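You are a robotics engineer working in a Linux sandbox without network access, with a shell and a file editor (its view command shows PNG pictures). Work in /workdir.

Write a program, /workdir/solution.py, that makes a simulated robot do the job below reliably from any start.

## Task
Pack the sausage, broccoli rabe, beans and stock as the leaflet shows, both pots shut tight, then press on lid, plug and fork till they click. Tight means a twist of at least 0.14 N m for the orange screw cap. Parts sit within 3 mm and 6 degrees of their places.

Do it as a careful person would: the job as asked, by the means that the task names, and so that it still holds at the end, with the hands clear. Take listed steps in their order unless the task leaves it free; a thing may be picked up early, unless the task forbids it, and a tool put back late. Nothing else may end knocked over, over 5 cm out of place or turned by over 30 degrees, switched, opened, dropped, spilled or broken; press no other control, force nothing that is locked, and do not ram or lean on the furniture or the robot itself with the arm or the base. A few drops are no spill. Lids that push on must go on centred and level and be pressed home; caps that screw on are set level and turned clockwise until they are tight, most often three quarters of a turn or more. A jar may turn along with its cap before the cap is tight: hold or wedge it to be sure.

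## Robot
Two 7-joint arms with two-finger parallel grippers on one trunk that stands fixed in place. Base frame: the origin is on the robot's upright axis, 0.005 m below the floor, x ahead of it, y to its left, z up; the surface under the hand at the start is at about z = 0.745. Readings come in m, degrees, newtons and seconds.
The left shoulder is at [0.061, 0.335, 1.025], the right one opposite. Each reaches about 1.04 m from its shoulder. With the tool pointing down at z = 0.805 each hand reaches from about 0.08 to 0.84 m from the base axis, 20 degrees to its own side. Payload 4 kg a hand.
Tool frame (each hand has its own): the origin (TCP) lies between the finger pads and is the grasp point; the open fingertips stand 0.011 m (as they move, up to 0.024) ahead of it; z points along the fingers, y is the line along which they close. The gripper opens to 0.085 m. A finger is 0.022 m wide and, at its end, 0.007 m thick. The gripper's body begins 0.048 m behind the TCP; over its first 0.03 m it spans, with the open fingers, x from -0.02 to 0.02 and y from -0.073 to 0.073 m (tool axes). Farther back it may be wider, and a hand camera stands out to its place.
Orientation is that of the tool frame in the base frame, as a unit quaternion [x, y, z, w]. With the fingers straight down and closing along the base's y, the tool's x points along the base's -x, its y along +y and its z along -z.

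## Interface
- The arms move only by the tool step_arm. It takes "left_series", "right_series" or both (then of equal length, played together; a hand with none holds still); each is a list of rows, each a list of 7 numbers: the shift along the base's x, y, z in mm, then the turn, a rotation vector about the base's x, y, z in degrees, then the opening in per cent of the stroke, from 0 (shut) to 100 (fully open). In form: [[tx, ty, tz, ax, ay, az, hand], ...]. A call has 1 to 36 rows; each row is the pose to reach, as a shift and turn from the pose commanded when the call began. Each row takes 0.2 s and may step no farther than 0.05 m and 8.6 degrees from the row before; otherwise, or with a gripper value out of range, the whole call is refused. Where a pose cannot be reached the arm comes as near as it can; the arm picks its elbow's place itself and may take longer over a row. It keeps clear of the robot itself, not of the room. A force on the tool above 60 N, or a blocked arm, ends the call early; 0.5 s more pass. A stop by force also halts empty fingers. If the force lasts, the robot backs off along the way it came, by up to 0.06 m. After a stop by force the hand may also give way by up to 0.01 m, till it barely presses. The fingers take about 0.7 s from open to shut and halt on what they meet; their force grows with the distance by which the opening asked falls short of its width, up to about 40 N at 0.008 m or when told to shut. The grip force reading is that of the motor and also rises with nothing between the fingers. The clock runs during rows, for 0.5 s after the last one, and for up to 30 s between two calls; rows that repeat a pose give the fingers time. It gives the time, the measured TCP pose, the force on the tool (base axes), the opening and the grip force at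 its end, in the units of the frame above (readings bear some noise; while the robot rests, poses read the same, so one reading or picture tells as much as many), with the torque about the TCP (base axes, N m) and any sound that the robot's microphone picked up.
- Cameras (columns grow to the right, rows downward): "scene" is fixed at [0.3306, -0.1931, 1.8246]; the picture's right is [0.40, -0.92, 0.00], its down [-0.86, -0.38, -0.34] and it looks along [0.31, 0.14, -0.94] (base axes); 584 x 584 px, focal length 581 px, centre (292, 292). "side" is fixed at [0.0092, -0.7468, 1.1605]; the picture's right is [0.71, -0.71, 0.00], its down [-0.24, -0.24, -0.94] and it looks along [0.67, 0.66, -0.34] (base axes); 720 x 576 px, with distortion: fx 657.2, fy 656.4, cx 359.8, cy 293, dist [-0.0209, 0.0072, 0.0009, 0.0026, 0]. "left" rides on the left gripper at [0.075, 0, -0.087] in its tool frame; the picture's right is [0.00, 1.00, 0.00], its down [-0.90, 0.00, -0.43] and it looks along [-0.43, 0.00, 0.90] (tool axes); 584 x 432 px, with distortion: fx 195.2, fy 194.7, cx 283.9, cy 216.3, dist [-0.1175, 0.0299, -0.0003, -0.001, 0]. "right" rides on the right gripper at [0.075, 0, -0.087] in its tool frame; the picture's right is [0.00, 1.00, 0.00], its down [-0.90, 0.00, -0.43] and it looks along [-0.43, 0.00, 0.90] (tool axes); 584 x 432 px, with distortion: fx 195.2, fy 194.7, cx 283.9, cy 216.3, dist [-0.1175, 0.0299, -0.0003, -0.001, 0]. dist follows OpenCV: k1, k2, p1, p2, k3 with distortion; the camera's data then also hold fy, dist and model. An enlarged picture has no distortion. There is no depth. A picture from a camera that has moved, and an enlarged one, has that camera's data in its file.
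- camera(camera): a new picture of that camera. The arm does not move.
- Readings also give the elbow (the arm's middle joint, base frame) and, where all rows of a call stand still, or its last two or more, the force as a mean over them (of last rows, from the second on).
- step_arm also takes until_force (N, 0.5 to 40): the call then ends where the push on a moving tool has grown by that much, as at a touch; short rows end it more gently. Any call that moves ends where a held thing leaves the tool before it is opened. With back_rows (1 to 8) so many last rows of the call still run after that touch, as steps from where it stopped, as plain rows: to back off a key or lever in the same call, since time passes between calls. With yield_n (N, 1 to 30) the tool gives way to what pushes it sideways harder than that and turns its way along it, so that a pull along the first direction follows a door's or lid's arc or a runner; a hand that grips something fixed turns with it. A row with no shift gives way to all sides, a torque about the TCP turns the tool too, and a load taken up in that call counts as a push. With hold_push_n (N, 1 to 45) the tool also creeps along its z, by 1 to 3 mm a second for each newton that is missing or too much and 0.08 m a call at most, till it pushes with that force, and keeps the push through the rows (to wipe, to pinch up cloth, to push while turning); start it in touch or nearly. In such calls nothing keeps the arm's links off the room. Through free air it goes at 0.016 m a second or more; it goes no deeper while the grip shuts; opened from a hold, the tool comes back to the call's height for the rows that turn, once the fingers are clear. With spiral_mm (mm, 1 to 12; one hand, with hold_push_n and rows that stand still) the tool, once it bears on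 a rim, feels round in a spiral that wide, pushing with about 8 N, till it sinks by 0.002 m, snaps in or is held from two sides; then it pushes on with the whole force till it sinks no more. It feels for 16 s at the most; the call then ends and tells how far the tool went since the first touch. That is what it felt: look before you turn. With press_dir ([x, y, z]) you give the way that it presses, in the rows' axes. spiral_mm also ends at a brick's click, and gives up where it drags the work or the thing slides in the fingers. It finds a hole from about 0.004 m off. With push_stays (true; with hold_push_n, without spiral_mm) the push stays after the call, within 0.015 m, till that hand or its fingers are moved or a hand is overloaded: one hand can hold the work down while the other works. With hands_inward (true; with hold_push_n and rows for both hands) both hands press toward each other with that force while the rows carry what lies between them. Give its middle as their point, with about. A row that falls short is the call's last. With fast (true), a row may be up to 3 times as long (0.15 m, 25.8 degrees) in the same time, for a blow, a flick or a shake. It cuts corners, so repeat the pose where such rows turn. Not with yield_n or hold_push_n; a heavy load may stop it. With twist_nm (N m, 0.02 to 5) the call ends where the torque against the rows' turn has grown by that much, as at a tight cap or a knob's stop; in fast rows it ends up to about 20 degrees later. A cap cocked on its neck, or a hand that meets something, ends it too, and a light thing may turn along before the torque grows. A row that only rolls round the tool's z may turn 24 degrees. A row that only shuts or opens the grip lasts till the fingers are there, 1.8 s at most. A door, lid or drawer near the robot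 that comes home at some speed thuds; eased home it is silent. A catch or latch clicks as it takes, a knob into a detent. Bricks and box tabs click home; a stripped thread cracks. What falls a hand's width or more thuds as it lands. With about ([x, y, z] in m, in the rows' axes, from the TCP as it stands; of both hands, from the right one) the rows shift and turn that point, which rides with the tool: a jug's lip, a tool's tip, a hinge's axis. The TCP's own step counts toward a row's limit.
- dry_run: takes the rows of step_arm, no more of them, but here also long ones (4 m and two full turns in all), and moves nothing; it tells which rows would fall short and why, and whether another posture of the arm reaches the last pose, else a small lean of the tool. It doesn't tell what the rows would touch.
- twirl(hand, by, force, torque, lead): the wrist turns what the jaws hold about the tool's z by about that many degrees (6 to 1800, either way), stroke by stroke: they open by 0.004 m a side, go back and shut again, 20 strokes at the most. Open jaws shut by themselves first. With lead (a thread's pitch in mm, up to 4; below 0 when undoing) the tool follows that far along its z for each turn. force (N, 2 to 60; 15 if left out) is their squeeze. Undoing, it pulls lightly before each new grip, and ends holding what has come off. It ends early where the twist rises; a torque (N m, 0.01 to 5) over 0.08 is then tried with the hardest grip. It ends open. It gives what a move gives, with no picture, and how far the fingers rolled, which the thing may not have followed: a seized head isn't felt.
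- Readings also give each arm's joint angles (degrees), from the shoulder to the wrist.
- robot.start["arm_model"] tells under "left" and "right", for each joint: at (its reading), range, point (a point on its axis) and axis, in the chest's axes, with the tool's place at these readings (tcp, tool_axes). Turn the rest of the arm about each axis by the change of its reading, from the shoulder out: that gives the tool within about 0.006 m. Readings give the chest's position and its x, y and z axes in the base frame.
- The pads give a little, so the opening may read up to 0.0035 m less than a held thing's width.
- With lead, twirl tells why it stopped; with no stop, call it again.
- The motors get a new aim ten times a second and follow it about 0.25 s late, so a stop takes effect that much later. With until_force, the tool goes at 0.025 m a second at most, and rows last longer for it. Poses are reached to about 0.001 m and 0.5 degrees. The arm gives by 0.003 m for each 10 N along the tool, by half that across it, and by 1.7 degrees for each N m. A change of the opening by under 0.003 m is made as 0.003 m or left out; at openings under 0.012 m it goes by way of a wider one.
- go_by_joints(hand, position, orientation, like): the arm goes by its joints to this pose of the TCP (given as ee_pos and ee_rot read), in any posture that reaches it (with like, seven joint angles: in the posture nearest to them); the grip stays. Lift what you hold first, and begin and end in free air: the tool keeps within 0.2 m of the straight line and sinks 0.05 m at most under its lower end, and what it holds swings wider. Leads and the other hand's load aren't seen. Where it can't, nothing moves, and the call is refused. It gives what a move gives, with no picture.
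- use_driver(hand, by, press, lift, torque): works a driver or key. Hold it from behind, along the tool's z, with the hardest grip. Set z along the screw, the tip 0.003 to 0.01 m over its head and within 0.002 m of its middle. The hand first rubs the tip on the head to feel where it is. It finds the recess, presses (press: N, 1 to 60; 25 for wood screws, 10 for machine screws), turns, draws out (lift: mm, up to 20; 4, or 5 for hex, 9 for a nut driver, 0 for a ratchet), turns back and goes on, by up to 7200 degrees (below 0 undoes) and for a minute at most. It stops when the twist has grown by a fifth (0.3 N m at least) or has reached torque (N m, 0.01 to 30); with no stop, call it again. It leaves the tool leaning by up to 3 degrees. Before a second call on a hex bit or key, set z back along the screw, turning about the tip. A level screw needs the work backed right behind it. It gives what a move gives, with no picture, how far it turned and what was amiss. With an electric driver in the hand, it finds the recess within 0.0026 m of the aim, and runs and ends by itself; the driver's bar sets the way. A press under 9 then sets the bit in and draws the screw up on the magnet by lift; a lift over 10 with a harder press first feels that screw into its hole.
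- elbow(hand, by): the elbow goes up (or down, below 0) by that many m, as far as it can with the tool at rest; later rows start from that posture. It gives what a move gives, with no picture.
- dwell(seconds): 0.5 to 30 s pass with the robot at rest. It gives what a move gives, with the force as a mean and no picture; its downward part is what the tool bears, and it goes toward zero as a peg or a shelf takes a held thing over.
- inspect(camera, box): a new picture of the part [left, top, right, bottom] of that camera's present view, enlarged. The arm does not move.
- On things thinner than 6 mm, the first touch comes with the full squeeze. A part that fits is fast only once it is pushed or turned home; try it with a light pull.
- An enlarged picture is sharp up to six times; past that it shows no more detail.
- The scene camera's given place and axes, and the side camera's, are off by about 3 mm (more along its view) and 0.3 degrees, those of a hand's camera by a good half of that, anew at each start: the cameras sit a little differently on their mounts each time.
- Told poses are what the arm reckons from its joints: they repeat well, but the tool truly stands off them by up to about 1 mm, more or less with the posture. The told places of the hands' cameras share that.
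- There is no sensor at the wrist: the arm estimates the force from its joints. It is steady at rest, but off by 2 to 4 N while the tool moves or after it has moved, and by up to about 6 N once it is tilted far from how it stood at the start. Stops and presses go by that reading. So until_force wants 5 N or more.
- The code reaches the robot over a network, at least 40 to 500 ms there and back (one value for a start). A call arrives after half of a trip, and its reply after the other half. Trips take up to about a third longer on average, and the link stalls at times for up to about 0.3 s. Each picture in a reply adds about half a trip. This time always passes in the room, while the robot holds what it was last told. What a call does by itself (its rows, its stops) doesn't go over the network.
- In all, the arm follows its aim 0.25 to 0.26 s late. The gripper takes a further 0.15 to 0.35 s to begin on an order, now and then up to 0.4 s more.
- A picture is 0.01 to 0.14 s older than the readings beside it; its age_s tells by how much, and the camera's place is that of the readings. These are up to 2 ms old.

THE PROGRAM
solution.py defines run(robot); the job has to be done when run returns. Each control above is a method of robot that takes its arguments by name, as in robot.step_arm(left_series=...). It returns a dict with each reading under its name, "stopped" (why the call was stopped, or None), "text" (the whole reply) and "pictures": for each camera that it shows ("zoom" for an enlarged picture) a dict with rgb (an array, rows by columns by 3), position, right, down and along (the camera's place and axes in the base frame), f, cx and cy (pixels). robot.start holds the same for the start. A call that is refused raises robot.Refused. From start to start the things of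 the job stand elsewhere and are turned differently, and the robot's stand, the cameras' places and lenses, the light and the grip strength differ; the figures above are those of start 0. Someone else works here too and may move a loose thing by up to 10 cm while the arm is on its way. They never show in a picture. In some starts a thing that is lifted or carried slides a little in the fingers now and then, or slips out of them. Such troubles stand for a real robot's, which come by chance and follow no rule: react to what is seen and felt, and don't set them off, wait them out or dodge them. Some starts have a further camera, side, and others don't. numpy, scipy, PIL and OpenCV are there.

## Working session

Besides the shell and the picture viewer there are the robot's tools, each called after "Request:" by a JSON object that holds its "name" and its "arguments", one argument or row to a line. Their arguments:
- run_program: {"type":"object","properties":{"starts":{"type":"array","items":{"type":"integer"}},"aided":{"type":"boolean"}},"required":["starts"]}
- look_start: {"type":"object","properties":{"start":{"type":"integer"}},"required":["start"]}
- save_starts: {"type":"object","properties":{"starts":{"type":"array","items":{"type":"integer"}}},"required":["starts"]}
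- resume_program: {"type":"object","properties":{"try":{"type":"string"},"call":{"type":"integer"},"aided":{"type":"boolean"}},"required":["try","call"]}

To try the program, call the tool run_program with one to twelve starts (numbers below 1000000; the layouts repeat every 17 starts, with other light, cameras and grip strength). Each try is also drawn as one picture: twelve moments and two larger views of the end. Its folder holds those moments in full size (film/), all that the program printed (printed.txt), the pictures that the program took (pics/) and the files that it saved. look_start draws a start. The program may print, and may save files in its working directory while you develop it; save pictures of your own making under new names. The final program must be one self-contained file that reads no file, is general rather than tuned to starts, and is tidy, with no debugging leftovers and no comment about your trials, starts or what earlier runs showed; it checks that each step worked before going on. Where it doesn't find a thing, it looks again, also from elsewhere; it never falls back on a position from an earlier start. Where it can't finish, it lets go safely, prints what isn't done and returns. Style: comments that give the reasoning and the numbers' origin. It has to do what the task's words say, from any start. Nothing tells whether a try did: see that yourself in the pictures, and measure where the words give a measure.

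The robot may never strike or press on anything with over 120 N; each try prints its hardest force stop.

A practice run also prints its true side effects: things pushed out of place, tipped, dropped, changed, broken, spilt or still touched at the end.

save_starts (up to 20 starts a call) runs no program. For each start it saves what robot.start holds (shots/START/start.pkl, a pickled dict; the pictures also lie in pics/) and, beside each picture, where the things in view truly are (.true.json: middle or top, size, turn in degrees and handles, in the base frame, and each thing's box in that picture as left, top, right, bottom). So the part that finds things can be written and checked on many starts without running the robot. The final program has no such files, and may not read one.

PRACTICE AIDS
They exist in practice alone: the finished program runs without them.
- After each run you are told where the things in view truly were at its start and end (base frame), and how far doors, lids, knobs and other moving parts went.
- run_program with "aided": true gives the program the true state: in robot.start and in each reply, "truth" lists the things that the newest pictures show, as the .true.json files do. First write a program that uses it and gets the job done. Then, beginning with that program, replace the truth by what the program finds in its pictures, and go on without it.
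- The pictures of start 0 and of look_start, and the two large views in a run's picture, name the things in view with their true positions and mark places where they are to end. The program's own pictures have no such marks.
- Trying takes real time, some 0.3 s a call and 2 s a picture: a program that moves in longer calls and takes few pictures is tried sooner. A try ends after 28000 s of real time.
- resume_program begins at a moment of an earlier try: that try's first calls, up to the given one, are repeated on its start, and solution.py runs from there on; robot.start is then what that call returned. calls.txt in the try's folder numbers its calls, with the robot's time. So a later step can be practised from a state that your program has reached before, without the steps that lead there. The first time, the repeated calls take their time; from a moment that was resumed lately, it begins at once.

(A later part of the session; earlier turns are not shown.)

```bash
cd /workdir && cat src/70_*
```

```text
# ------------------------------------------------------------------------------------- the job

FLAT = (8, 8, 1.2, 0.05, 0.05, 8)       # doubt in the pose of a thing that stands on known ground
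SURE = 0.55                             # the least share of an outline that a picture must bear out


class Job:
    def __init__(self, robot):
        self.robot = robot
        self.arms = [Arm(robot, side) for side in ("left", "right")]
        self.eyes = {arm: Camera(robot, arm.side, arm) for arm in self.arms}
        self.scene = Camera(robot, "scene")
        self.bench = Bench()
        self.calibrated = []
        self.load = None            # (arm, thing) while a thing is held
        self.in_hand = None         # that thing's pose in the tool's axes
        self.box_home = None        # where the box stood before the robot drew it nearer

    # ---- moving about

    def travel(self, arm, goal):
        """Brings the hand to the goal, over all things and round the leaflet."""
        points = hand_points(round(arm.opening))[::3]
        if self.load and self.load[0] is arm:
            points = np.vstack([points, apply(self.in_hand, self.load[1].kind.shell)])
        below = max(pose[2, 3] - apply(pose, points)[:, 2].min() for pose in (arm.aim, goal))
        leaflets = self.bench.all(LEAFLET)
        for inward in (0, 60, 120, 200):
            poses = arm.route(goal, self.bench.top + 12 + below, inward)
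            rooms = [self.bench.clearance(apply(pose, points), leaflets) for pose in poses]
            if min(rooms) >= min(15, rooms[0] - 2, rooms[-1] - 2):
                break
        if not arm.follow(poses) and arm.reading["stopped"]:
            raise Setback(f"the {arm.side} arm was stopped: {arm.reading['stopped']}")
        arm.raise_elbow()
        if norm(between(arm.aim, goal)) > 1 and not arm.line(goal):
            raise Setback(f"the {arm.side} arm falls short")

    def park(self, arms):
        for arm in arms:
            if norm(between(arm.aim, arm.home)) > 20:
                self.travel(arm, arm.home)
                arm.unwind()

    def go(self, arm, goal):
        self.park([other for other in self.arms if other is not arm])
        way = between(arm.aim, goal)
        if norm(way[:2]) > 15 or norm(way[3:]) > 12:
            self.travel(arm, goal)
        elif norm(way) > 0.2:
            arm.line(goal)

    def look_down(self, arm, point, height):
        """A wide picture from above a point. The camera is pitched by 25 degrees on the hand."""
        azimuth, radius = arm.polar(shift(*point))[:2]
        poses = [arm.from_polar(azimuth, radius, self.bench.level + height, 0, pitch, 0)
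                 for pitch in (-25, -10, 10, -40, -50)]
        self.go(arm, next((pose for pose in poses if arm.reaches(pose)),
                          arm.within_reach(poses[-1 if radius > 500 else 2])))
        return self.eyes[arm].look(rings((1.5 * height, point[2]), at=point))

    # ---- seeing

    def look_at(self, arm, kind, pose, margin=8):
        view = self.eyes[arm].look(apply(pose, kind.points), margin)
        view.screens = self.bench.screens(kind)
        return view

    def calibrate(self, arm):
        """Finds how a hand camera truly sits, which is some mm off the told place: its shift
        from the finger pads, seen against the box's pale floor, its tilt from the level rim."""
        if arm in self.calibrated:
            return
        camera, box = self.eyes[arm], self.bench.box
        arm.jaws(60)
        wide = self.look_down(arm, box.pose[:3, 3], 125)
        camera.balance(wide)
        tool = camera.stood
        pads = Kind("pads", [Edge(DARK, [
            apply(shift(z=tip_ahead(arm.gap) - 15.2) @ turn(x=90),
                  slab(PAD_HALF, 15, 3.5, side * arm.gap / 2, side * (arm.gap / 2 + PAD_THICK)))
            for side in (-1, 1)])], [])
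        close = camera.look(apply(tool, pads.points), 8)
        close.covered[:] = 0
        for _ in range(3):
            seen, pad_support = fit([close], pads, tool, (5, 5, 5, 0.01, 0.01, 0.2))
            wide.place(tool @ inv(seen) @ wide.pose)
            pose, support = posture(wide, BOX, box.pose, (15, 15, 15, 0.3, 0.3, 5), 16)
            wide.place(moved(tool, np.r_[0, 0, 0, -lean(pose[:3, 2])]) @ inv(tool) @ wide.pose)
            close.place(wide.pose)
        if min(support, pad_support) < SURE:
            raise Setback("the box does not show clearly")
        camera.error = inv(tool) @ wide.pose @ inv(camera.mount)
        box.pose = levelled(pose)
        self.calibrated.append(arm)
        self.bench.level += (box.pose[2, 3] - self.bench.level) / len(self.calibrated)

    def survey(self):
        """Finds all that is not packed yet in the scene picture. What is found is masked out,
        so the plainest things come first. The box's walls hide what lies in it."""
        bench = self.bench
        self.park(self.arms)
        view = bench.overview = self.scene.look()
        self.scene.balance(view)
        self.find_box(view, (600, 0), 750)
        bench.things = [thing for thing in bench.things
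                        if thing.kind in (BOX, RACK, LEAFLET) or bench.in_box(thing)
                        or likeness(view, thing.kind, thing.pose) > 0.5]
        for thing in bench.others(bench.box):
            view.cover(thing.kind, thing.pose)
        for kind in (LEAFLET, LID, DIVIDER, POT_LID, CAP, PLUG, BUNDLE, SAUSAGE, STOCK, BEANS,
                     FORK, BOARD, RING):
            count = (bench.wanted(kind) if kind in HOLDS else 1) - len(bench.all(kind))
            for pose in self.spot(view, kind, count) if count > 0 else []:
                if kind in (LID, FORK, PLUG):
                    close = self.scene.look(apply(pose, kind.points), 15)
                    pose = posture(close, kind, pose, FLAT, 8)[0]
                bench.add(kind, pose, view.eye)
                view.cover(kind, pose)

    def spot(self, view, kind, count):
        """Where the scene picture shows so many things of a kind. What a close look has twice
        failed to bear out is passed over."""
        bench, box = self.bench, self.bench.box.pose
        middle = np.array([600, 0, bench.level])
        if kind is LEAFLET:
            behind = box[:3, 1] * np.sign(box[0, 1])
            return seek(view, kind, box[:3, 3] + 170 * behind, 200,
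                        angles=list(heading(behind) + np.arange(-48, 49, 6)))
        for rack in seek(view, RACK, middle, 750) if kind is DIVIDER and count == 2 else []:
            bench.things = [thing for thing in bench.things if thing.kind is not RACK]
            bench.add(RACK, rack, view.eye)
            return [rack @ slot for slot in IN_RACK]
        ghosts = [ghost.pose for ghost in bench.ghosts if ghost.kind is kind]
        return [pose for pose in seek(view, kind, middle, 750, count + len(ghosts) // 2)
                if sum(apart(pose, ghost) < 15 for ghost in ghosts) < 2][:count]

    def find_box(self, view, middle, radius):
        """Seeks the box in a picture; once it is shut, its lid. It keeps its sense of which
        end is which, as the contents hide the marks."""
        kind, on_box = self.bench.box_sign()
        for pose in seek(view, kind, [*middle[:2], self.bench.level + on_box[2, 3]], radius,
                         least=0.45):
            pose = pose @ inv(on_box)
            if not self.bench.all(BOX):
                self.bench.things.append(Thing(BOX, pose))
            box = self.bench.box
            pose = pose @ turn(z=0 if pose[:3, 0] @ box.pose[:3, 0] > 0 else 180)
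            if norm(between(box.pose, pose) * [1, 1, 0, 0, 0, 2]) > 10:
                self.bench.move_box(pose)
            return True
        return False

    def sweep(self, kind):
        """Looks for a thing with the hand cameras: in the box, then all over the table."""
        stations = [box.pose[[1, 0, 2], 3] for box in self.bench.all(BOX)]
        for y, x, level in [*stations, *grid((0, -300, 300, -600, 600), (400, 700),
                                             [self.bench.level])]:
            arm = nearest(self.arms, shift(x, y))
            view = self.look_down(arm, (x, y, level), 210)
            if kind is BOX:
                self.eyes[arm].balance(view)
                if self.find_box(view, (x, y), 250):
                    return
                continue
            for other in self.bench.others(None):
                view.cover(other.kind, other.pose)
            for pose in seek(view, kind, (x, y, level), 250, least=0.45):
                self.bench.add(kind, pose, view.eye)
                return
        raise Setback(f"the {kind.name} is nowhere to be seen")

    def measure_box(self, arm):
        """Measures the box from where the hand is, so that the arm's own error drops out."""
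        box = self.bench.box
        kind, on_box = self.bench.box_sign()
        view = self.look_at(arm, kind, box.pose @ on_box)
        if self.load:
            view.cover(self.load[1].kind, self.eyes[arm].stood @ self.in_hand)
        for lid in self.bench.all(LID):     # the rim shows through it, at half the contrast
            if self.bench.in_box(lid) or self.load == (arm, lid):
                kind, view.contrast = BOX, 0.45
        for span in (4, 16):
            pose, support = fit([view], kind, box.pose @ on_box, FLAT, span)
            if support > SURE:
                self.bench.move_box(levelled(pose) @ inv(on_box))
                return True
        return False

    def measure(self, arm, thing):
        """Measures a loose thing from above it. Gives the picture and the doubt that is left.
        Its size tells its height to some 3 mm; if that puts it flat on known ground, the ground
        tells it better."""
        kind = thing.kind
        view = self.look_at(arm, kind, thing.pose, 14)
        doubt = (12, 12, 15, 0.05 if kind in (SAUSAGE, FORK) else 8, 8, 30 if kind is PLUG else 12)
        pose, support = max((posture(view, kind, thing.pose, doubt, span) for span in (8, 16)),
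                            key=lambda result: result[1])
        if support < SURE or likeness(view, kind, pose) < 0.2:
            raise self.bench.lose(thing, "is not where it was seen")
        thing.pose = pose
        foot, sight = apply(pose, kind.shell[kind.shell[:, 2] == 0])[:, 2], view.eye - pose[:3, 3]
        for ground in self.bench.ground(thing) if kind is not DIVIDER else ():
            if np.abs(foot - ground).max() < 6.5 and abs(pose[2, 3] - ground) < 4:
                flat = shift(*sight * (ground - pose[2, 3]) / sight[2]) @ levelled(pose)
                flat, borne = fit([view], kind, flat, FLAT, 4)
                if borne > support - 0.1:
                    thing.pose = flat
                    return view, FLAT
        return view, doubt

    def measure_load(self):
        """Measures how the held thing sits in the fingers; it may have slid. The jaws leave it
        free only along their pads and about the line between them."""
        arm, thing = self.load
        view = self.look_at(arm, thing.kind, arm.pose @ self.in_hand)
        tool = self.eyes[arm].stood
        pivot = 0.05 if thing.kind is BUNDLE else 3
        for doubt, span in (((1.2, 0.4, 1.5, 0.3, pivot, 0.7), 4), ((6, 1, 8, 1, 5 * pivot, 3), 16)):
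            pose, support = fit([view], thing.kind, tool @ self.in_hand, doubt, span)
            if support > SURE and arm.holds(HOLDS[thing.kind]):
                self.in_hand = inv(tool) @ pose
                return
        raise Setback(f"the {thing.kind.name} does not sit in the fingers")

    def check(self, arm, thing, place):
        """Measures a part that was left in its place, and the box, which may have been nudged.
        The box lid hides the box."""
        if thing.kind is not LID:
            self.measure_box(arm)
        goal = self.bench.box.pose @ place.pose
        view = self.look_at(arm, thing.kind, goal, 10)
        doubt = (6, 6, 3, 3, 3, 6) if place.push or place.kind is CAP else (6, 6, 0.7, 0.1, 0.1, 6)
        for doubt, span in ((doubt, 8), ((12, 12, 8, 0.1, 10, 15), 16)):
            thing.pose, support = fit([view], thing.kind, goal, doubt, span)
            if support > SURE:
                return
        if not thing.clicked:
            raise self.bench.lose(thing, "does not show in its place")

    # ---- handling

    def pick(self, thing, plan, most_pitch):
        """Takes the thing, and gives the plan as the close look has amended it."""
        arm, hold, bench = plan.arm, HOLDS[thing.kind], self.bench
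        arm.jaws(min(hold.width + 24, STROKE))
        self.go(arm, arm.within_reach(shift(z=HOVER) @ plan.take @ plan.grip))
        first, doubt = self.measure(arm, thing)
        plan = bench.plan([arm], thing, plan.goal, most_pitch, spare=0)
        if not plan:
            raise Setback(f"the {thing.kind.name} needs another plan")
        tool, stance = plan.take @ plan.grip, inv(thing.pose) @ plan.take
        gaps = [min(hold.free + more, STROKE) for more in (20, 12, 6, 2)]
        arm.jaws(next((gap for gap in gaps if bench.room(tool, gap, bench.others(thing)) > min(
            2.0, bench.room(tool, gaps[-1], bench.others(thing)) - 0.1))))
        self.go(arm, shift(z=HOVER) @ tool)
        if not arm.lower(shift(z=4) @ tool, 0):
            raise Setback(f"something is in the way of the fingers at the {thing.kind.name}")
        # A last look: someone may just have moved it, and two pictures tell its height.
        second = self.look_at(arm, thing.kind, thing.pose)
        if fit([second], thing.kind, thing.pose, doubt, 4)[1] < SURE - 0.15:
            raise bench.lose(thing, "has been moved")
        thing.pose = fit([first, second], thing.kind, thing.pose, doubt, 4)[0]
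        arm.lower(thing.pose @ stance @ plan.grip, 3)
        if not arm.grip(hold):
            raise Setback(f"the jaws missed the {thing.kind.name}")
        self.load, self.in_hand = (arm, thing), inv(plan.grip)
        thing.pose = thing.pose @ stance
        return plan

    def let_go(self):
        (arm, thing), self.load = self.load, None
        thing.pose = arm.pose @ self.in_hand
        arm.jaws(HOLDS[thing.kind].free)
        arm.rise(HOVER)

    def hover(self, leave):
        """Carries the load to above where it is to be left, clear of the box and all in it."""
        arm = self.load[0]
        lift = max(self.bench.top + 12 - leave[2, 3], 45 if self.load[1].kind is LID else 25)
        self.go(arm, arm.within_reach(shift(z=lift) @ leave @ inv(self.in_hand)))

    def set_down(self, leave):
        arm = self.load[0]
        self.hover(leave)
        arm.lower(shift(z=-1) @ leave @ inv(self.in_hand), 10)
        self.let_go()

    def line_up(self, plan, place):
        """Measures box and load from above the place; gives the pose in which to leave it."""
        (arm, thing), bench = self.load, self.bench
        stance = inv(plan.goal) @ plan.leave
        for _ in range(3):
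            self.hover(bench.box.pose @ place.pose @ stance)
            self.measure_load()
            before = arm.aim
            if not self.measure_box(arm):
                point = bench.box.pose[:3, 3]
                arm.rise(110)
                if not (self.find_box(self.eyes[arm].look(), point, 160)
                        or self.find_box(self.scene.look(), point, 160)):
                    break
            goal = bench.box.pose @ place.pose
            way = bench.stance(arm, thing.kind, inv(self.in_hand), goal, bench.others(thing),
                               True, 0)
            stance = inv(goal) @ way[1] if way else stance
            change = between(before, goal @ stance @ inv(self.in_hand))
            if before is arm.aim and norm(change[:2]) < 25 and norm(change[3:]) < 12:
                return goal @ stance
        raise Setback("the box is not where it was seen")

    def seat(self, leave, place):
        """Lowers the load into its place. Where it lands on an edge instead, it is lifted a
        little and tried again close by: the seats leave only about 1 mm of play."""
        arm, thing = self.load
        clicks, soft = arm.clicks, thing.kind in (SAUSAGE, BUNDLE)
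        tries = np.vstack([np.zeros((2, 3)), rings((1.1, 0), count=6), rings((2.2, 0), count=6)])
        for aside in tries[:3 if soft else None]:
            tool = shift(*aside) @ leave @ inv(self.in_hand)
            arm.line(arm.within_reach(shift(z=arm.aim[2, 3] - tool[2, 3]) @ tool), rest=0)
            arm.lower(shift(z=0.5 if soft else -3) @ tool, 5 if soft else 14)
            if place.push and arm.clicks == clicks:
                arm.push(place.push)
            if not arm.holds(HOLDS[thing.kind]):
                break
            if arm.clicks > clicks or arm.pose[2, 3] - tool[2, 3] < place.proud:
                arm.line(shift(z=max(arm.pose[2, 3] - arm.aim[2, 3], 0)) @ arm.aim, rest=0)
                return
            arm.rise(4)
            if not aside.any():
                self.measure_load()
        raise Setback(f"the {thing.kind.name} does not go into its place")

    def fingertips_on(self, thing, gap, sweep):
        """An arm and its poses, through a clockwise turn of up to the sweep, that have its
        fingertips on top of a thing. It leans as little as its reach allows."""
        top = shift(*apply(thing.pose, [HOLDS[thing.kind].shifts[0], 0, thing.kind.height]))
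        others, ways = self.bench.others(thing), []
        for arm, pitch in itertools.product(self.arms, (0, -10, -20, -30, -40)):
            poses = np.array([top @ turn(z=arm.polar(top)[0] + twist) @ turn(y=pitch) @ DOWN
                              @ shift(PAD_HALF if pitch else 0, 0, -tip_ahead(gap))
                              for twist in range(140, -141, -7)])
            free = [ok and self.bench.room(shift(z=-3) @ pose, gap, others) > 0.5
                    for ok, pose in zip(arm.reaches(poses, 20), poses)]
            for first in np.flatnonzero(free):
                run = poses[first:first + [*free[first:first + sweep // 7 + 1], 0].index(0)]
                swing = arm.twist(run[len(run) // 2]) - (0 if sweep else arm.twist(arm.aim))
                if len(run) > sweep // 25:
                    ways.append((abs(pitch) - len(run) + abs(swing) / 60
                                 + 5 * (apart(arm.aim, top) > 100), arm, run))
        if not ways:
            raise Setback(f"the fingertips can't get on top of the {thing.kind.name}")
        return min(ways, key=lambda way: way[0])[1:]

    def touch(self, arm, pose):
        """Brings the fingertips down on a top; gives how much higher it is than the pose."""
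        if arm.lower(shift(z=-12) @ pose, 17):
            raise Setback("the fingertips found nothing to press on")
        return arm.pose[2, 3] - pose[2, 3]

    def press_home(self, arm, pose, thing, place):
        """Presses on top of a part with the shut fingers, harder each time, till it clicks.
        Push fits take up to 45 N, more than a part can be pushed by its sides."""
        arm.jaws(0)
        self.go(arm, shift(z=12) @ pose)
        clicks = arm.clicks
        for force in (32, 44, 54, 58):
            self.touch(arm, pose)
            arm.press(force)
            arm.rise(3)
            if arm.clicks > clicks:
                break
        proud = self.touch(arm, pose) + thing.pose[2, 3] - (self.bench.box.pose @ place.pose)[2, 3]
        arm.rise(HOVER)
        if arm.clicks == clicks and proud > 1.2:
            raise Setback(f"the {thing.kind.name} has not clicked")
        arm.jaws(60)

    def tighten(self, arm, poses):
        """Screws the cap down with the fingertips on its top: beside it there is no room to go
        round. Their push also holds the pot on the box's floor, by 0.006 N m for each newton,
        so 42 N let the cap be tightened to well over 0.14 N m before the pot turns along.
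        The thread is 450 degrees long; a light push does for most of it."""
        arm.jaws(ON_CAP)
        stroke = 7 * (len(poses) - 1)
        self.go(arm, shift(z=8) @ poses[0])
        turned, sunk = CAP_START, 0.0
        while turned < 900:
            firm = turned > 440
            sunk += self.touch(arm, shift(z=sunk) @ poses[0])
            # Over 33 mm from its aim, the arm takes itself for blocked.
            push = between(arm.aim, arm.loaded(42 if firm else 12))[:3]
            pushed = [shift(*push * min(1, 33 / norm(push))) @ shift(z=sunk) @ pose for pose in poses]
            arm.line(pushed[0], step=8)
            guard = dict(twist_nm=TIGHT) if firm else {}
            tight = not arm.follow(pushed[1:], **guard) and "torque grew" in arm.reading["text"]
            arm.line(shift(z=sunk + 6 + poses[0][2, 3] - arm.pose[2, 3]) @ arm.pose, step=10, rest=0)
            turned += stroke
            if tight or turned > 440 + 1.9 * stroke:
                break
            back = [pose for pose in poses[::-1] if arm.twist(pose) > arm.twist(arm.aim)]
            arm.line(shift(z=sunk + 6) @ (back or poses)[0], rest=0)
            arm.follow([shift(z=sunk + 6) @ pose for pose in back])
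        arm.rise(HOVER)
        arm.jaws(60)

    def fill(self, thing, plan, place):
        """Puts one part in its place and looks how it sits."""
        arm = plan.arm
        plan = self.pick(thing, plan, HOLDS[thing.kind].pitch)
        leave = self.line_up(plan, place)
        clicks = arm.clicks
        self.seat(leave, place)
        if thing.kind is CAP:       # start the thread while the jaws keep the cap level
            arm.follow([shift(z=-2) @ arm.aim @ self.in_hand @ turn(z=-angle) @ inv(self.in_hand)
                        for angle in np.linspace(0, CAP_START, 8)])
        self.let_go()
        thing.clicked = place.push > 0 and arm.clicks > clicks
        self.check(arm, thing, place)

    def fasten(self, thing, place):
        """Screws or presses home a part that sits in its place, and ticks the place off."""
        if thing.kind is CAP or place.push and not thing.clicked:
            arm, poses = self.fingertips_on(thing, *(ON_CAP, 150) if thing.kind is CAP else (0, 0))
            if apart(arm.aim, poses[0]) > 100:      # a hand that was away looks first
                self.go(arm, arm.within_reach(shift(z=HOVER) @ poses[len(poses) // 2]))
                return self.check(arm, thing, place)
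            if thing.kind is CAP:
                self.tighten(arm, poses)
            else:
                self.press_home(arm, poses[0], thing, place)
        self.bench.things.remove(thing)
        self.bench.packed.append(place)

    def slide_box(self, goal):
        """Slides the box along the table by a wall, or by the handle once it is shut."""
        bench = self.bench
        kind, on_box = bench.box_sign()
        plan = bench.plan_slide(self.arms, goal)
        if not plan:
            raise Setback("the box can't be slid")
        arm, hold = plan.arm, HOLDS[LID if kind is LID else BOX]
        arm.jaws(hold.free + 8)
        self.go(arm, shift(z=HOVER) @ plan.take @ plan.grip)
        if not self.measure_box(arm):
            raise Setback("the box is not where it was seen")
        tool = bench.box.pose @ on_box @ plan.grip
        self.go(arm, shift(z=HOVER) @ tool)
        if not arm.lower(tool, 0):
            raise Setback("something is in the way of the fingers at the box")
        arm.jaws(hold.squeeze)
        way = between(bench.box.pose, goal)
        arm.follow([moved(bench.box.pose, way * share) @ on_box @ plan.grip
                    for share in np.linspace(0, 1, 20)], until_force=15.0)
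        bench.move_box(levelled(arm.pose @ inv(on_box @ plan.grip)))
        arm.jaws(hold.free)
        arm.rise(HOVER)
        if not self.measure_box(arm):
            raise Setback("the box is not where it was slid to")

    # ---- the whole

    def recover(self):
        """After a setback: a load goes back to where it was taken, and the hands go up."""
        if self.load:
            arm, thing = self.load
            arm.rise(max(self.bench.top + 12 - (arm.aim @ self.in_hand)[2, 3], 0))
            try:
                self.measure_load()
            except Setback:
                if not arm.holds(HOLDS[thing.kind]):
                    self.load = None
            if self.load:
                self.set_down(thing.pose)
        for arm in self.arms:
            if (short := self.bench.top + 40 - arm.aim[2, 3]) > 0:
                arm.jaws(max(arm.opening, arm.gap + 4) if arm.opening < arm.gap - 1 else arm.opening)
                arm.rise(short)

    def persist(self, action, tries):
        """Repeats an action till it reports that it is done, with a fresh look after a setback."""
        failed = False
        while True:
            try:
                if failed:
                    self.recover()
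                    if self.calibrated:
                        self.survey()
                failed = False
                if action():
                    return
            except (Setback, self.robot.Refused) as trouble:
                print("Setback:", trouble)
                failed, tries = True, tries - 1
            tries -= 0.2        # a round that gets nowhere must not go on for ever either
            if tries <= 0:
                raise Setback("too many setbacks")

    def prepare(self):
        """Finds the box, calibrates all cameras on it, and finds the rest."""
        bench = self.bench
        self.park(self.arms)
        view = self.scene.look()
        self.scene.balance(view)
        if not self.find_box(view, (600, 0), 750):
            self.sweep(BOX)
        for arm in sorted(self.arms, key=lambda arm: arm.polar(bench.box.pose)[1]):
            self.calibrate(arm)
        self.park(self.arms)
        view = self.scene.look(apply(bench.box.pose, BOX.points), 20)
        seen, support = fit([view], BOX, bench.box.pose, FLAT, 16)
        if support > SURE:
            self.scene.error = shift(*between(seen, bench.box.pose)[:3]) @ self.scene.error
        self.survey()
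        return True

    def advance(self, step):
        """One move toward filling the places of a step; true once all are filled. Taking a part
        out of the box again is delicate, so each try at that leaves less for measuring error."""
        bench = self.bench
        places = [place for place in step if place not in bench.packed]
        if not places:
            return True
        for place in places:
            for thing in filter(bench.in_box, bench.all(place.kind)):
                allowed = NEAR_ENOUGH + 0.1 * min(thing.corrections, 3)
                if thing.clicked or bench.misfit(thing, place) < allowed:
                    self.fasten(thing, place)
                    return False
        if not any(bench.all(place.kind) for place in places):
            self.sweep(places[0].kind)
        thing, plan, place = bench.choose(self.arms, places)
        thing.corrections += bench.in_box(thing)
        if (not plan or step is STEPS[1]) and (goal := bench.handier(self.arms)) is not None:
            self.box_home = bench.box.pose if self.box_home is None else self.box_home
            self.slide_box(goal)
        elif not plan:
            raise Setback(f"no grip gets the {thing.kind.name} to its place")
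        elif place:
            self.fill(thing, plan, place)
        elif any(apart(arm.aim, arm.home) > 20 for arm in self.arms):
            self.survey()           # a free spot is chosen from a fresh picture only
        else:
            self.set_down(self.pick(thing, plan, 100).leave)
            thing.pose = plan.goal
        return False

    def put_box_back(self):
        if self.box_home is not None:
            off = between(self.box_home, self.bench.box.pose)
            excess = max(norm(off[:2]) / STRAY, abs(off[5]) / 26)
            if excess > 1:
                self.slide_box(moved(self.box_home, off * 0.8 / excess))
                return False
        self.park(self.arms)
        return True

    def run(self):
        try:
            self.persist(self.prepare, 3)
            for step in STEPS:
                self.persist(lambda: self.advance(step), 5 + 3 * len(step))
            self.persist(self.put_box_back, 3)
            print("The supper box is packed.")
        except Setback:
            with contextlib.suppress(Setback, self.robot.Refused):
                self.recover()
                self.park(self.arms)
            left = [place.kind.name for place in PLACES if place not in self.bench.packed]
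            print("Not done:", ", ".join(left) or "sliding the box back")


def run(robot):
    Job(robot).run()
```

```bash
cd /workdir && ls dev runs 2>/dev/null | head -120; cat build.sh; cat dev/ed.py dev/hooks.py dev/spy.py dev/rf.py dev/sum.py dev/show.py dev/lg.sh
```

```text
dev:
collect.py
data.py
ed.py
hooks.py
last.sh
lg.sh
lib0.py
meas.py
meas2.py
meas3.py
mont.py
near.py
plan.py
rf.py
scene.py
show.py
spy.py
sum.py
tab.py
truths.py
tune.py

runs:
002_start0
003_start0
004_start6
005_start6
006_start2
006_start6
006_start8
007_start8
008_start8
009_start8
010_start8
011_start3
011_start9
012_start1
012_start3
012_start9
013_start1
013_start3
014_start1
014_start3
015_start1
016_start3
017_start103
018_start101
018_start106
018_start107
018_start111
018_start112
018_start115
018_start116
019_start2
019_start3
019_start7
020_start0
020_start2
020_start3
020_start7
021_start0
021_start2
021_start3
021_start7
#!/bin/bash
cd /workdir
python - "$1" <<'P'
import glob,sys
s='\n\n\n'.join(open(f).read().strip('\n') for f in sorted(glob.glob('src/*.py')))+'\n'
if sys.argv[1]!='clean': s+='\n'+open('dev/spy.py').read()+open('dev/hooks.py').read()
open('solution.py','w').write(s);compile(s,'s','exec');print(s.count('\n'),'lines')
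P
python -m pyflakes solution.py 2>/dev/null | head
def sub(f,a,b):
    import glob
    f=glob.glob('/workdir/src/%s*'%f)[0] if f.isdigit() else f;s=open(f).read()
    assert s.count(a)==1,(f,s.count(a),a[:60]);open(f,'w').write(s.replace(a,b))
def fn(f,name,b,ind='    '):
    """replace a whole def"""
    import glob,re
    f=glob.glob('/workdir/src/%s*'%f)[0];s=open(f).read()
    m=list(re.finditer(r'^%sdef %s\(.*\n(?:(?:%s .*|)\n)*?(?=\n*(?:^ {0,%d}\S|\Z))'%(ind,name,ind,len(ind)),s,re.M));assert len(m)==1,(name,len(m))
    open(f,'w').write(s[:m[0].start()]+b.strip('\n')+'\n'*bool(b)+s[m[0].end()+(not b):])
# ---- development hooks
_NAMES={'supper box':BOX,'divider':DIVIDER,'browned sausage':SAUSAGE,'broccoli rabe bundle':BUNDLE,'white bean pot':BEANS,'chicken stock pot':STOCK,'green pot lid':POT_LID,'orange screw cap':CAP,'box lid':LID,'vent plug':PLUG,'travel fork':FORK}
_fits=open('fits.pkl','wb');_fit=fit;_look=Camera.look;_depth=[0]
def _terr(kind,pose):
    T=[t for t in (_Spy.truth or []) if _NAMES.get(t['name']) is kind]
    if not T: return ''
    c=apply(pose,[0,0,T[0]['size'][2]*500]);t=min(T,key=lambda t:norm(np.array(t['centre'])*1000-c))
    return 'err %s yaw %.0f tilt %.0f/%d'%(np.round(c-np.array(t['centre'])*1000,1).tolist(),wrap(heading(pose[:3,0])-t['yaw']-90*(kind is DIVIDER),kind.period or 1e-3),tilt(pose),t['tilt'])
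def _lk(self,*a):
    v=_look(self,*a);v.n=_Spy.me.n;return v
Camera.look=_lk
def fit(views,kind,pose,doubt,span=8):
    r=_fit(views,kind,pose,doubt,span)
    if not _depth[0]:
        v=views[-1];LOG('    fit',kind.name,'#%d'%v.n,len(views),'span',span,'sup',r[1],'d',between(pose,r[0]),_terr(kind,r[0]))
        _pk.dump(dict(n=v.n,kind=kind.name,guess=pose,doubt=doubt,span=span,pose=r[0],sup=r[1],vpose=v.pose,cast=v.camera.cast,covered=np.packbits(v.covered),screens=v.screens,tag=_Spy.me.tag),_fits);_fits.flush()
    return r
def _quiet(f):
    def g(*a,**k):
        _depth[0]+=1
        try: return f(*a,**k)
        finally: _depth[0]-=1
    return g
seek=_quiet(seek)
def _wrap(cls,name,before=None,after=None):
    f=getattr(cls,name)
    def g(self,*a,**k):
        if before: LOG(name,*before(self,*a))
        old=_Spy.me.tag
        if cls is Job: _Spy.me.tag=name
        try: r=f(self,*a,**k)
        finally: _Spy.me.tag=old
        if after: LOG(' ',name,'->',*after(self,r,*a))
        return r
    setattr(cls,name,g)
def _rel():
    T=_Spy.truth or [];B=[t for t in T if t['name']=='supper box']
    return [(t['name'][:5],np.round(apply(turn(z=-B[0]['yaw']),(np.array(t['centre'])-B[0]['centre'])*1000)+[0,0,28]).tolist(),t['yaw']) for t in T if 'stock' in t['name'] or 'orange' in t['name']] if B else []
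for _n in 'fill survey calibrate line_up let_go set_down press_home recover slide_box sweep measure measure_load measure_box'.split(): _wrap(Job,_n,(lambda *a:[]) if not _n.startswith('measure') else None)
_wrap(Job,'survey',None,lambda s,r:[(t.kind.name,_terr(t.kind,t.pose)[4:]) for t in s.bench.things])
_wrap(Job,'pick',lambda s,t,p,m:['=====',t.kind.name,p.arm.side,'cost',p.cost,p.arm.polar(p.take@p.grip),p.arm.polar(p.leave@p.grip)],lambda s,p,t,*a:['gap',p.arm.gap,'F',p.arm.read('gripper_force'),'cost',p.cost,p.arm.polar(p.arm.aim),'drop',p.leave[2,3]-p.goal[2,3]])
_wrap(Job,'check',None,lambda s,r,arm,t,p:[s.bench.misfit(t,p),between(p.pose,inv(s.bench.box.pose)@t.pose)])
_wrap(Job,'seat',lambda s,l,p:_rel() if p.kind is CAP else [])
_wrap(Job,'touch',None,lambda s,r,*a:[r])
_wrap(Job,'tighten',lambda *a:_rel(),lambda s,r,arm,cap:(s.eyes[arm].look(),_rel())[1])
_wrap(Arm,'lower',None,lambda s,r,g,sl:[r,between(g,s.pose),'F',s.force,'gap',s.gap])
_wrap(Arm,'push',lambda s,f:[f,s.pose[2,3]],lambda s,r,f:[s.pose[2,3],s.force])
_wrap(Arm,'press',lambda s,f:[f,s.pose[2,3]])
_print=print
def print(*a):
    LOG('PRINT',*a)
    if a[0]!='Setback:': _print(*a)
_bn=open('bench.pkl','wb')
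def _dump(b,arms,places):
    _pk.dump(dict(t=_Spy.t,level=b.level,things=[(t.kind.name,t.pose) for t in b.things],packed=[PLACES.index(p) for p in b.packed],aims=[a.aim for a in arms],n=b.overview.n,vpose=b.overview.pose,cast=b.overview.camera.cast,covered=np.packbits(b.overview.covered),screens=[]),_bn);_bn.flush();return ['cpu',_time.process_time()]
_wrap(Bench,'choose',_dump)
# ---- development wrapper
import pickle as _pk, time as _time, traceback as _tb, builtins as _bi
_log=open('log.txt','w')
def LOG(*a): _bi.print('%5.0f'%_Spy.t,*[np.round(x,1).tolist() if isinstance(x,np.ndarray) else round(float(x),2) if isinstance(x,(float,np.floating)) else x for x in a],file=_log,flush=True)
class _Spy:
    t=0;truth=None;me=None
    def __init__(s,r): s.r=r;s.start=r.start;s.Refused=r.Refused;s.n=0;s.last=r.start;s.f=open('spy.pkl','wb');_Spy.me=s;s.tag=''
    def __getattr__(s,name):
        def call(**k):
            try: o=getattr(s.r,name)(**k)
            except s.r.Refused as e: LOG('REFUSED',name,str(e)[:200]);raise
            s.n+=1
            if 'left_ee_pos' in o:
                s.last=o;_Spy.t=o['time_s']
                x=[l.split('; the commanded')[0] for l in o['text'].split('\n') if not l.startswith(('left_','right_','chest','time_s','stops so')) and 'joints allow' not in l and 'as much as was asked' not in l and l]
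                if x: LOG('   #%d'%s.n,name,x)
            _pk.dump(dict(n=s.n,name=name,tag=s.tag,args=k,text=o['text'],truth=o.get('truth'),pics={c:{a:b for a,b in p.items() if a!='rgb'} for c,p in (o.get('pictures') or {}).items()},reading={a:b for a,b in s.last.items() if a.startswith(('left_','right_','time'))}),s.f);s.f.flush()
            if o.get('truth') and o.get('pictures'): _Spy.truth=o['truth']
            return o
        return call
_run=run
def run(robot):
    try: _run(_Spy(robot))
    except Exception: LOG('CRASH',_tb.format_exc())
    LOG('cpu',_time.process_time())
"""recorded views of the runs"""
import sys;sys.path.insert(0,'/workdir/dev')
from data import *
S=src();K={k.name:k for k in vars(S).values() if isinstance(k,S.Kind)};K['box']=S.BOX
np.set_printoptions(precision=1,suppress=True,linewidth=170)
def pk(fn):
    f=open(fn,'rb');F=[]
    try:
        while True:F.append(pickle.load(f))
    except EOFError:return F
class Run:
    def __init__(s,d):
        s.d=d=d if '/' in d else '/workdir/runs/'+d;s.name=os.path.basename(d)
        files=sorted((f for f in glob.glob(d+'/pics/*.png') if not os.path.basename(f).startswith('000_')),key=lambda f:int(os.path.basename(f).split('_')[0]))
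        s.L=load(d);s.E=dict((e['n'],(fn,e)) for fn,e in zip(files,[e for e in s.L if e['pics']]));s.F=pk(d+'/fits.pkl')
    def view(s,n,r=None):
        fn,e=s.E[n];p=dict(list(e['pics'].values())[0]);p['rgb']=cv2.imread(fn)[...,::-1].copy();c=newcam(S)
        r=r or next((r for r in s.F[::-1] if r['n']==n),None)
        v=S.View(c,p,r['vpose'] if r else S.camera_pose(p),[]);v.r=r;v.e=e;v.n=n;v.run=s.name
        if r: c.cast=r['cast'];v.covered=np.unpackbits(r['covered'])[:v.covered.size].reshape(v.covered.shape);v.screens=r['screens']
        return v
    def bench(s,t):
        import types
        r=[r for r in pk(s.d+'/bench.pkl') if r['t']<=t+1][-1];b=S.Bench();b.level=r['level'];b.things=[S.Thing(K[n],P) for n,P in r['things']];b.packed=[S.PLACES[i] for i in r['packed']];b.overview=s.view(r['n'],r)
        rb=types.SimpleNamespace(start=pickle.load(open('/workdir/shots/0/start.pkl','rb')));arms=[S.Arm(rb,x) for x in('left','right')]
        for a,P in zip(arms,r['aims']):a.aim=P
        return b,arms
def truth(v,kind,pose):
    T=[t for t in v.e['truth'] or [] if NAMES.get(t['name']) and getattr(S,NAMES[t['name']]).name==kind.name]
    return min(T,key=lambda t:S.norm(np.array(t['centre'])*1000-pose[:3,3])) if T else None
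def err(t,pose): return S.apply(pose,[0,0,t['size'][2]*500])-np.array(t['centre'])*1000
def views(name,tags,pat='0[12]*'):
    for d in sorted(glob.glob('/workdir/runs/'+pat)):
        if not os.path.exists(d+'/fits.pkl'): continue
        R=Run(d)
        for n in sorted({r['n'] for r in R.F if r['kind']==name and r['tag'] in tags}):
            if n in R.E:
                v=R.view(n,[r for r in R.F if r['n']==n and r['kind']==name][-1]);v.t=truth(v,K[name],v.r['pose'])
                if v.t and S.norm(err(v.t,v.r['pose']))<25: yield v
def mont(ims,w=3,h=300,fn='/tmp/s.png'):
    ims=[cv2.resize(np.uint8(i),(h*i.shape[1]//i.shape[0],h),interpolation=cv2.INTER_AREA) for i in ims];W=max(i.shape[1] for i in ims);ims=[np.pad(i,((0,0),(0,W-i.shape[1]),(0,0))) for i in ims]
    while len(ims)%w: ims.append(ims[0]*0)
    cv2.imwrite(fn,np.vstack([np.hstack(ims[i:i+w]) for i in range(0,len(ims),w)])[...,::-1])
"""sum.py RUNPREFIX: one line per start"""
import sys,glob,re
for d in sorted(glob.glob('/workdir/runs/%s*'%sys.argv[1]),key=lambda d:int(d.split('start')[1])):
    o=[]
    for l in open(d+'/log.txt'):
        t=l.split()[0] if l.split() else ''
        if m:=re.search(r'===== (\w\w\w).* (left|right) cost ([\d.]+)',l): o.append('%s/%s%.0f'%(m[1],m[2][0],float(m[3])))
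        elif m:=re.search(r'check -> ([\d.]+)',l): o.append('=%.1f'%float(m[1]))
        elif m:=re.search(r'PRINT (.*)',l): o.append('[%s %s]'%(t,m[1].replace('Setback: ','').replace('the ','')[:70]))
        elif 'slide_box' in l: o.append('SLIDE')
        elif 'set_down' in l: o.append('>')
        elif 'snap' in l: o.append('*')
        elif 'heard' in l: o.append('(%s %s)'%(t,re.search(r"heard: ([^']*)",l)[1]))
        elif ' press ' in l: o.append('p')
        elif 'torque grew' in l: o.append('T')
        elif ' sweep' in l: o.append('SWEEP')
        elif 'CRASH' in l: o.append('CRASH '+''.join(open(d+'/log.txt').readlines()[-7:]))
        elif 'step_arm' in l and ('reach' in l or 'blocked' in l or 'left the' in l or 'force' in l): o.append('(%s %s)'%(t,re.search('reach|blocked|left the|force',l)[0]))
    s=' '.join(o).replace(' =','=').replace(' *','*');s=re.sub(r'(\[\d+ ([^\]]*)\])( \[\d+ \2\])+',r'\1+',s)
    print(d.split('start')[1],'(L%d)'%(int(d.split('start')[1])%17),s)
from rf import *
R=Run(sys.argv[1]);ims=[]
for a in sys.argv[2:]:
    v=R.view(int(a.strip('r')));r=v.r
    im=draw(S,v,S.DIVIDED_BOX if r['kind']=='box' and r['screens'] else K[r['kind']],r['pose']) if r and 'r' not in a and r['kind'] in K else v.picture['rgb'].copy()
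    cv2.putText(im,a,(5,20),0,.7,(255,255,0),2);ims.append(im)
mont(ims,2 if len(ims) in(2,4) else min(3,len(ims)),432 if len(ims)<3 else 330)
#!/bin/bash
# lg.sh RUN [from [to [fit]]]
awk -v a=${2:-0} -v b=${3:-99999} '$1>=a && $1<=b || $1!~/^[0-9]+$/' /workdir/runs/$1/log.txt | grep -v "survey\|elbow \[\|let_go\|fill$\|seat$\|line_up\|choose cpu\|recover$\|fit plug.*99/" | { [ -n "$4" ] && cat || grep -v "^ *[0-9]* *fit "; } | sed 's/, / /g; s/ yaw -\?0 / /; s/-\?\b0\.0\b/0/g; s/  */ /g' | cut -c1-140
```

```bash
cd /workdir && ls; nproc; free -g; cat dev/data.py | head -80; cat dev/scene.py
```

```text
build.sh
dev
pics
runs
shots
solution.py
src
start0
tmp
2
               total        used        free      shared  buff/cache   available
Mem:               3           0           3           0           0           3
Swap:              0           0           0
import pickle,glob,cv2,numpy as np,os,types
def load(d):
    f=open(d+'/spy.pkl','rb');L=[]
    while True:
        try:L.append(pickle.load(f))
        except EOFError:return L
def pics(d,pat=''):
    files=sorted((f for f in glob.glob(d+'/pics/*.png') if not os.path.basename(f).startswith('000_')),key=lambda f:int(os.path.basename(f).split('_')[0]))
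    for fn,e in zip(files,[e for e in load(d) if e['pics']]):
        if pat in str(e['tag']):
            p=list(e['pics'].values())[0];p['rgb']=cv2.imread(fn)[...,::-1].copy();e['pic']=p;e['file']=fn;e['cam']=e['args']['camera'];yield e
def src(*skip):
    import sys
    m=types.ModuleType('sol');sys.modules['sol']=m
    for f in sorted(glob.glob('/workdir/src/*.py')):
        if not any(s in f for s in skip): exec(compile(open(f).read(),f,'exec'),m.__dict__)
    return m
def tool(S,e,side=None):
    r=e['reading'];side=side or e['cam'];T=S.shift(*np.array(r[side+'_ee_pos'])*1000);T[:3,:3]=S.Rotation.from_quat(r[side+'_ee_rot']).as_matrix();return T,r[side+'_finger_gap']*1000
def view(S,e,cam=None):
    cam=cam or types.SimpleNamespace(offset=np.zeros(3),table_colour=None)
    if e['cam']=='scene': return S.View(cam,e['pic'],S.shift(*cam.offset)@S.camera_pose(e['pic']),[])
    T,g=tool(S,e);return S.View(cam,e['pic'],S.shift(*T[:3,:3]@cam.offset)@S.camera_pose(e['pic']),[S.apply(T,p) for p in S.hand_pieces(g)])
NAMES={'supper box':'BOX','divider':'DIVIDER','browned sausage':'SAUSAGE','broccoli rabe bundle':'BUNDLE','white bean pot':'BEANS','chicken stock pot':'STOCK','green pot lid':'POT_LID','orange screw cap':'CAP','box lid':'LID','vent plug':'PLUG','travel fork':'FORK'}
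def tpose(S,t):
    return S.shift(*np.array(t['centre'])*1000-[0,0,t['size'][2]*500])@S.turn(z=t['yaw']+90*(t['name']=='divider'))
def newcam(S):
    c=S.Camera.__new__(S.Camera);c.error=np.eye(4);c.cast=np.array([0.07,-0.06,4.75]);c.arm=None;return c
def view(S,e,cam=None):
    cam=cam or newcam(S)
    if e['cam']=='scene': return S.View(cam,e['pic'],cam.error@S.camera_pose(e['pic']),[])
    T,g=tool(S,e);return S.View(cam,e['pic'],T@cam.error@S.inv(T)@S.camera_pose(e['pic']),[S.apply(T,p) for p in S.hand_pieces(g)])
def draw(S,v,kind,pose,im=None,k=1,span=1.5):
    im=cv2.resize(np.ascontiguousarray(v.picture['rgb']),None,fx=k,fy=k,interpolation=cv2.INTER_CUBIC) if im is None else im
    for ed in kind.edges:
        p,o,off,m=S.trace(v,ed,pose,span,span<3)
        for a,b,mm in zip(v.pixels(p),v.pixels(p+o*off[:,None]),m):
            if mm>=0: cv2.circle(im,tuple(np.int32(((b+.5)*k-.5)*16)),14,(255,0,0) if mm<.35 else (255,0,255),-1,cv2.LINE_AA,4)
            cv2.circle(im,tuple(np.int32(((a+.5)*k-.5)*16)),10,(0,255,0) if mm>=0 else (0,0,255),-1,cv2.LINE_AA,4)
    return im
def calibrated(S,d,verbose=False,gapidx=2):
    L=list(pics(d));C={}
    for name in('scene','left','right'):
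        c=C[name]=newcam(S);E=[e for e in L if e['cam']==name];c.balance(view(S,E[0],c))
        if name=='scene':continue
        eb=[e for e in E if e['tag']=='wide supper box'][0];B=tpose(S,[t for t in eb['truth'] if t['name']=='supper box'][0])
        ef=[e for e in E if e['tag']=='finger'][gapidx];T,g=tool(S,ef);Tb,_=tool(S,eb)
        pads=S.Kind('pads',[S.Edge(S.Colour(300,(-1,1),(-9,-.1),2),[S.apply(S.shift(z=S.tip_ahead(g)+PAD[2]-15)@S.turn(x=90),S.slab(11,15,PAD[0],s*(g/2+PAD[1]),s*(g/2+7.5))) for s in(1,-1)])],[])
        for it in range(2):
            v=view(S,ef,c);v.covered[:]=0;P,sup=S.fit([v],pads,T,[5,5,5,.01,.01,.2],8)
            c.error=S.inv(P)@T@c.error;c.im=draw(S,v,pads,P,k=1.6)
            v=view(S,eb,c);Q,sb=S.fit([v],S.BOX,B,[9,9,9,.3,.3,5],8)
            if it==0: c.error=S.inv(Tb)@S.moved(Tb,np.r_[0,0,0,-S.lean(Q[:3,2])])@c.error
        c.err=Tb[:3,:3].T@S.between(B,Q)[:3];c.yaw=S.between(B,Q)[5]
        if verbose: print(d[-3:],name,'g %.2f'%g,S.between(np.eye(4),c.error).round(2),round(sup,2),'box',S.between(B,Q).round(2),round(sb,2))
    return L,C
PAD=[3.5,0,-0.2]
def mapimg(S,b,extra=(),k=.5):
    im=np.full((int(950*k),int(1500*k),3),255,np.uint8);f=lambda p:np.int32(np.c_[(750-p[:,1])*k,(1100-p[:,0])*k])
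    for y in(330,-330): cv2.polylines(im,[f(S.rings((715,0),at=(60,y),count=200))],True,(150,150,255))
    for t in list(b.others(None))+list(extra):
        cv2.polylines(im,[cv2.convexHull(f(S.apply(t.pose,t.kind.shell)))],True,(255,0,0) if t in extra else (0,0,0));cv2.putText(im,t.kind.name[:3],tuple(f(t.pose[None,:3,3])[0]-[10,-3]),0,.35,(0,120,0))
        if t.kind.period==360: cv2.line(im,*map(tuple,f(S.apply(t.pose,[[0,0,0],[60,0,0]]))),(255,0,255))
    return im
from near import *
import time
ims=[];COUNT=dict(SAUSAGE=3,BUNDLE=3);sc=[]
lk=S.likeness;ft=S.fit
def f2(*a): r=ft(*a);f2.s=r[1];return r
def l2(v,K,P): r=lk(v,K,P);sc.append((r*(.5+f2.s),P));return r
S.fit=f2;S.likeness=l2
for d in sorted(glob.glob('runs/01[78]_*')):
    e=next(pics(d,'scene'));c=newcam(S);v=view(S,e,c);c.balance(v);im=np.ascontiguousarray(e['pic']['rgb']).copy();t0=time.time();line=d[-3:]
    for kind in 'BOX LEAFLET LID RACK POT_LID CAP PLUG BUNDLE SAUSAGE STOCK BEANS FORK BOARD RING'.split():
        K=getattr(S,kind);sc.clear();n=COUNT.get(kind,1)
        if kind=='LEAFLET':
            o=B[:3,1]*np.sign(B[0,1]);h=int(S.heading(o));got=S.seek(v,K,B[:3,3]+170*o,200,1,range(h-42,h+43,6))
        else: got=S.seek(v,K,[600,0,740.],750,n)
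        if kind=='BOX':B=got[0]
        TT=[tpose(S,t) for t in e['truth'] if NAMES.get(t['name'])==kind];line+=' '+kind[:4]
        line+='!'*sum(not any(S.apart(P,T)<12 for P in got) for T in TT)+' %d(%d'%(100*min([s for s,P in sc if any(P is Q for Q in got)]+[9]),100*max([s for s,P in sc if all(S.apart(P,Q)>20 for Q in got)]+[0]))
        for P in got:
            for p in v.pixels(S.outline(v,[S.apply(P,x) for x in K.edges[0].pieces],3)[0]): cv2.circle(im,tuple(np.int32(p.round())),0,(255,0,255))
            v.covered|=v.paint([S.apply(P,x) for x in K.edges[0].pieces])
    print(line,'%.0fs'%(time.time()-t0));ims.append(im)
mont('tmp/a.png',[ims[0],ims[5],ims[6]],3)
```

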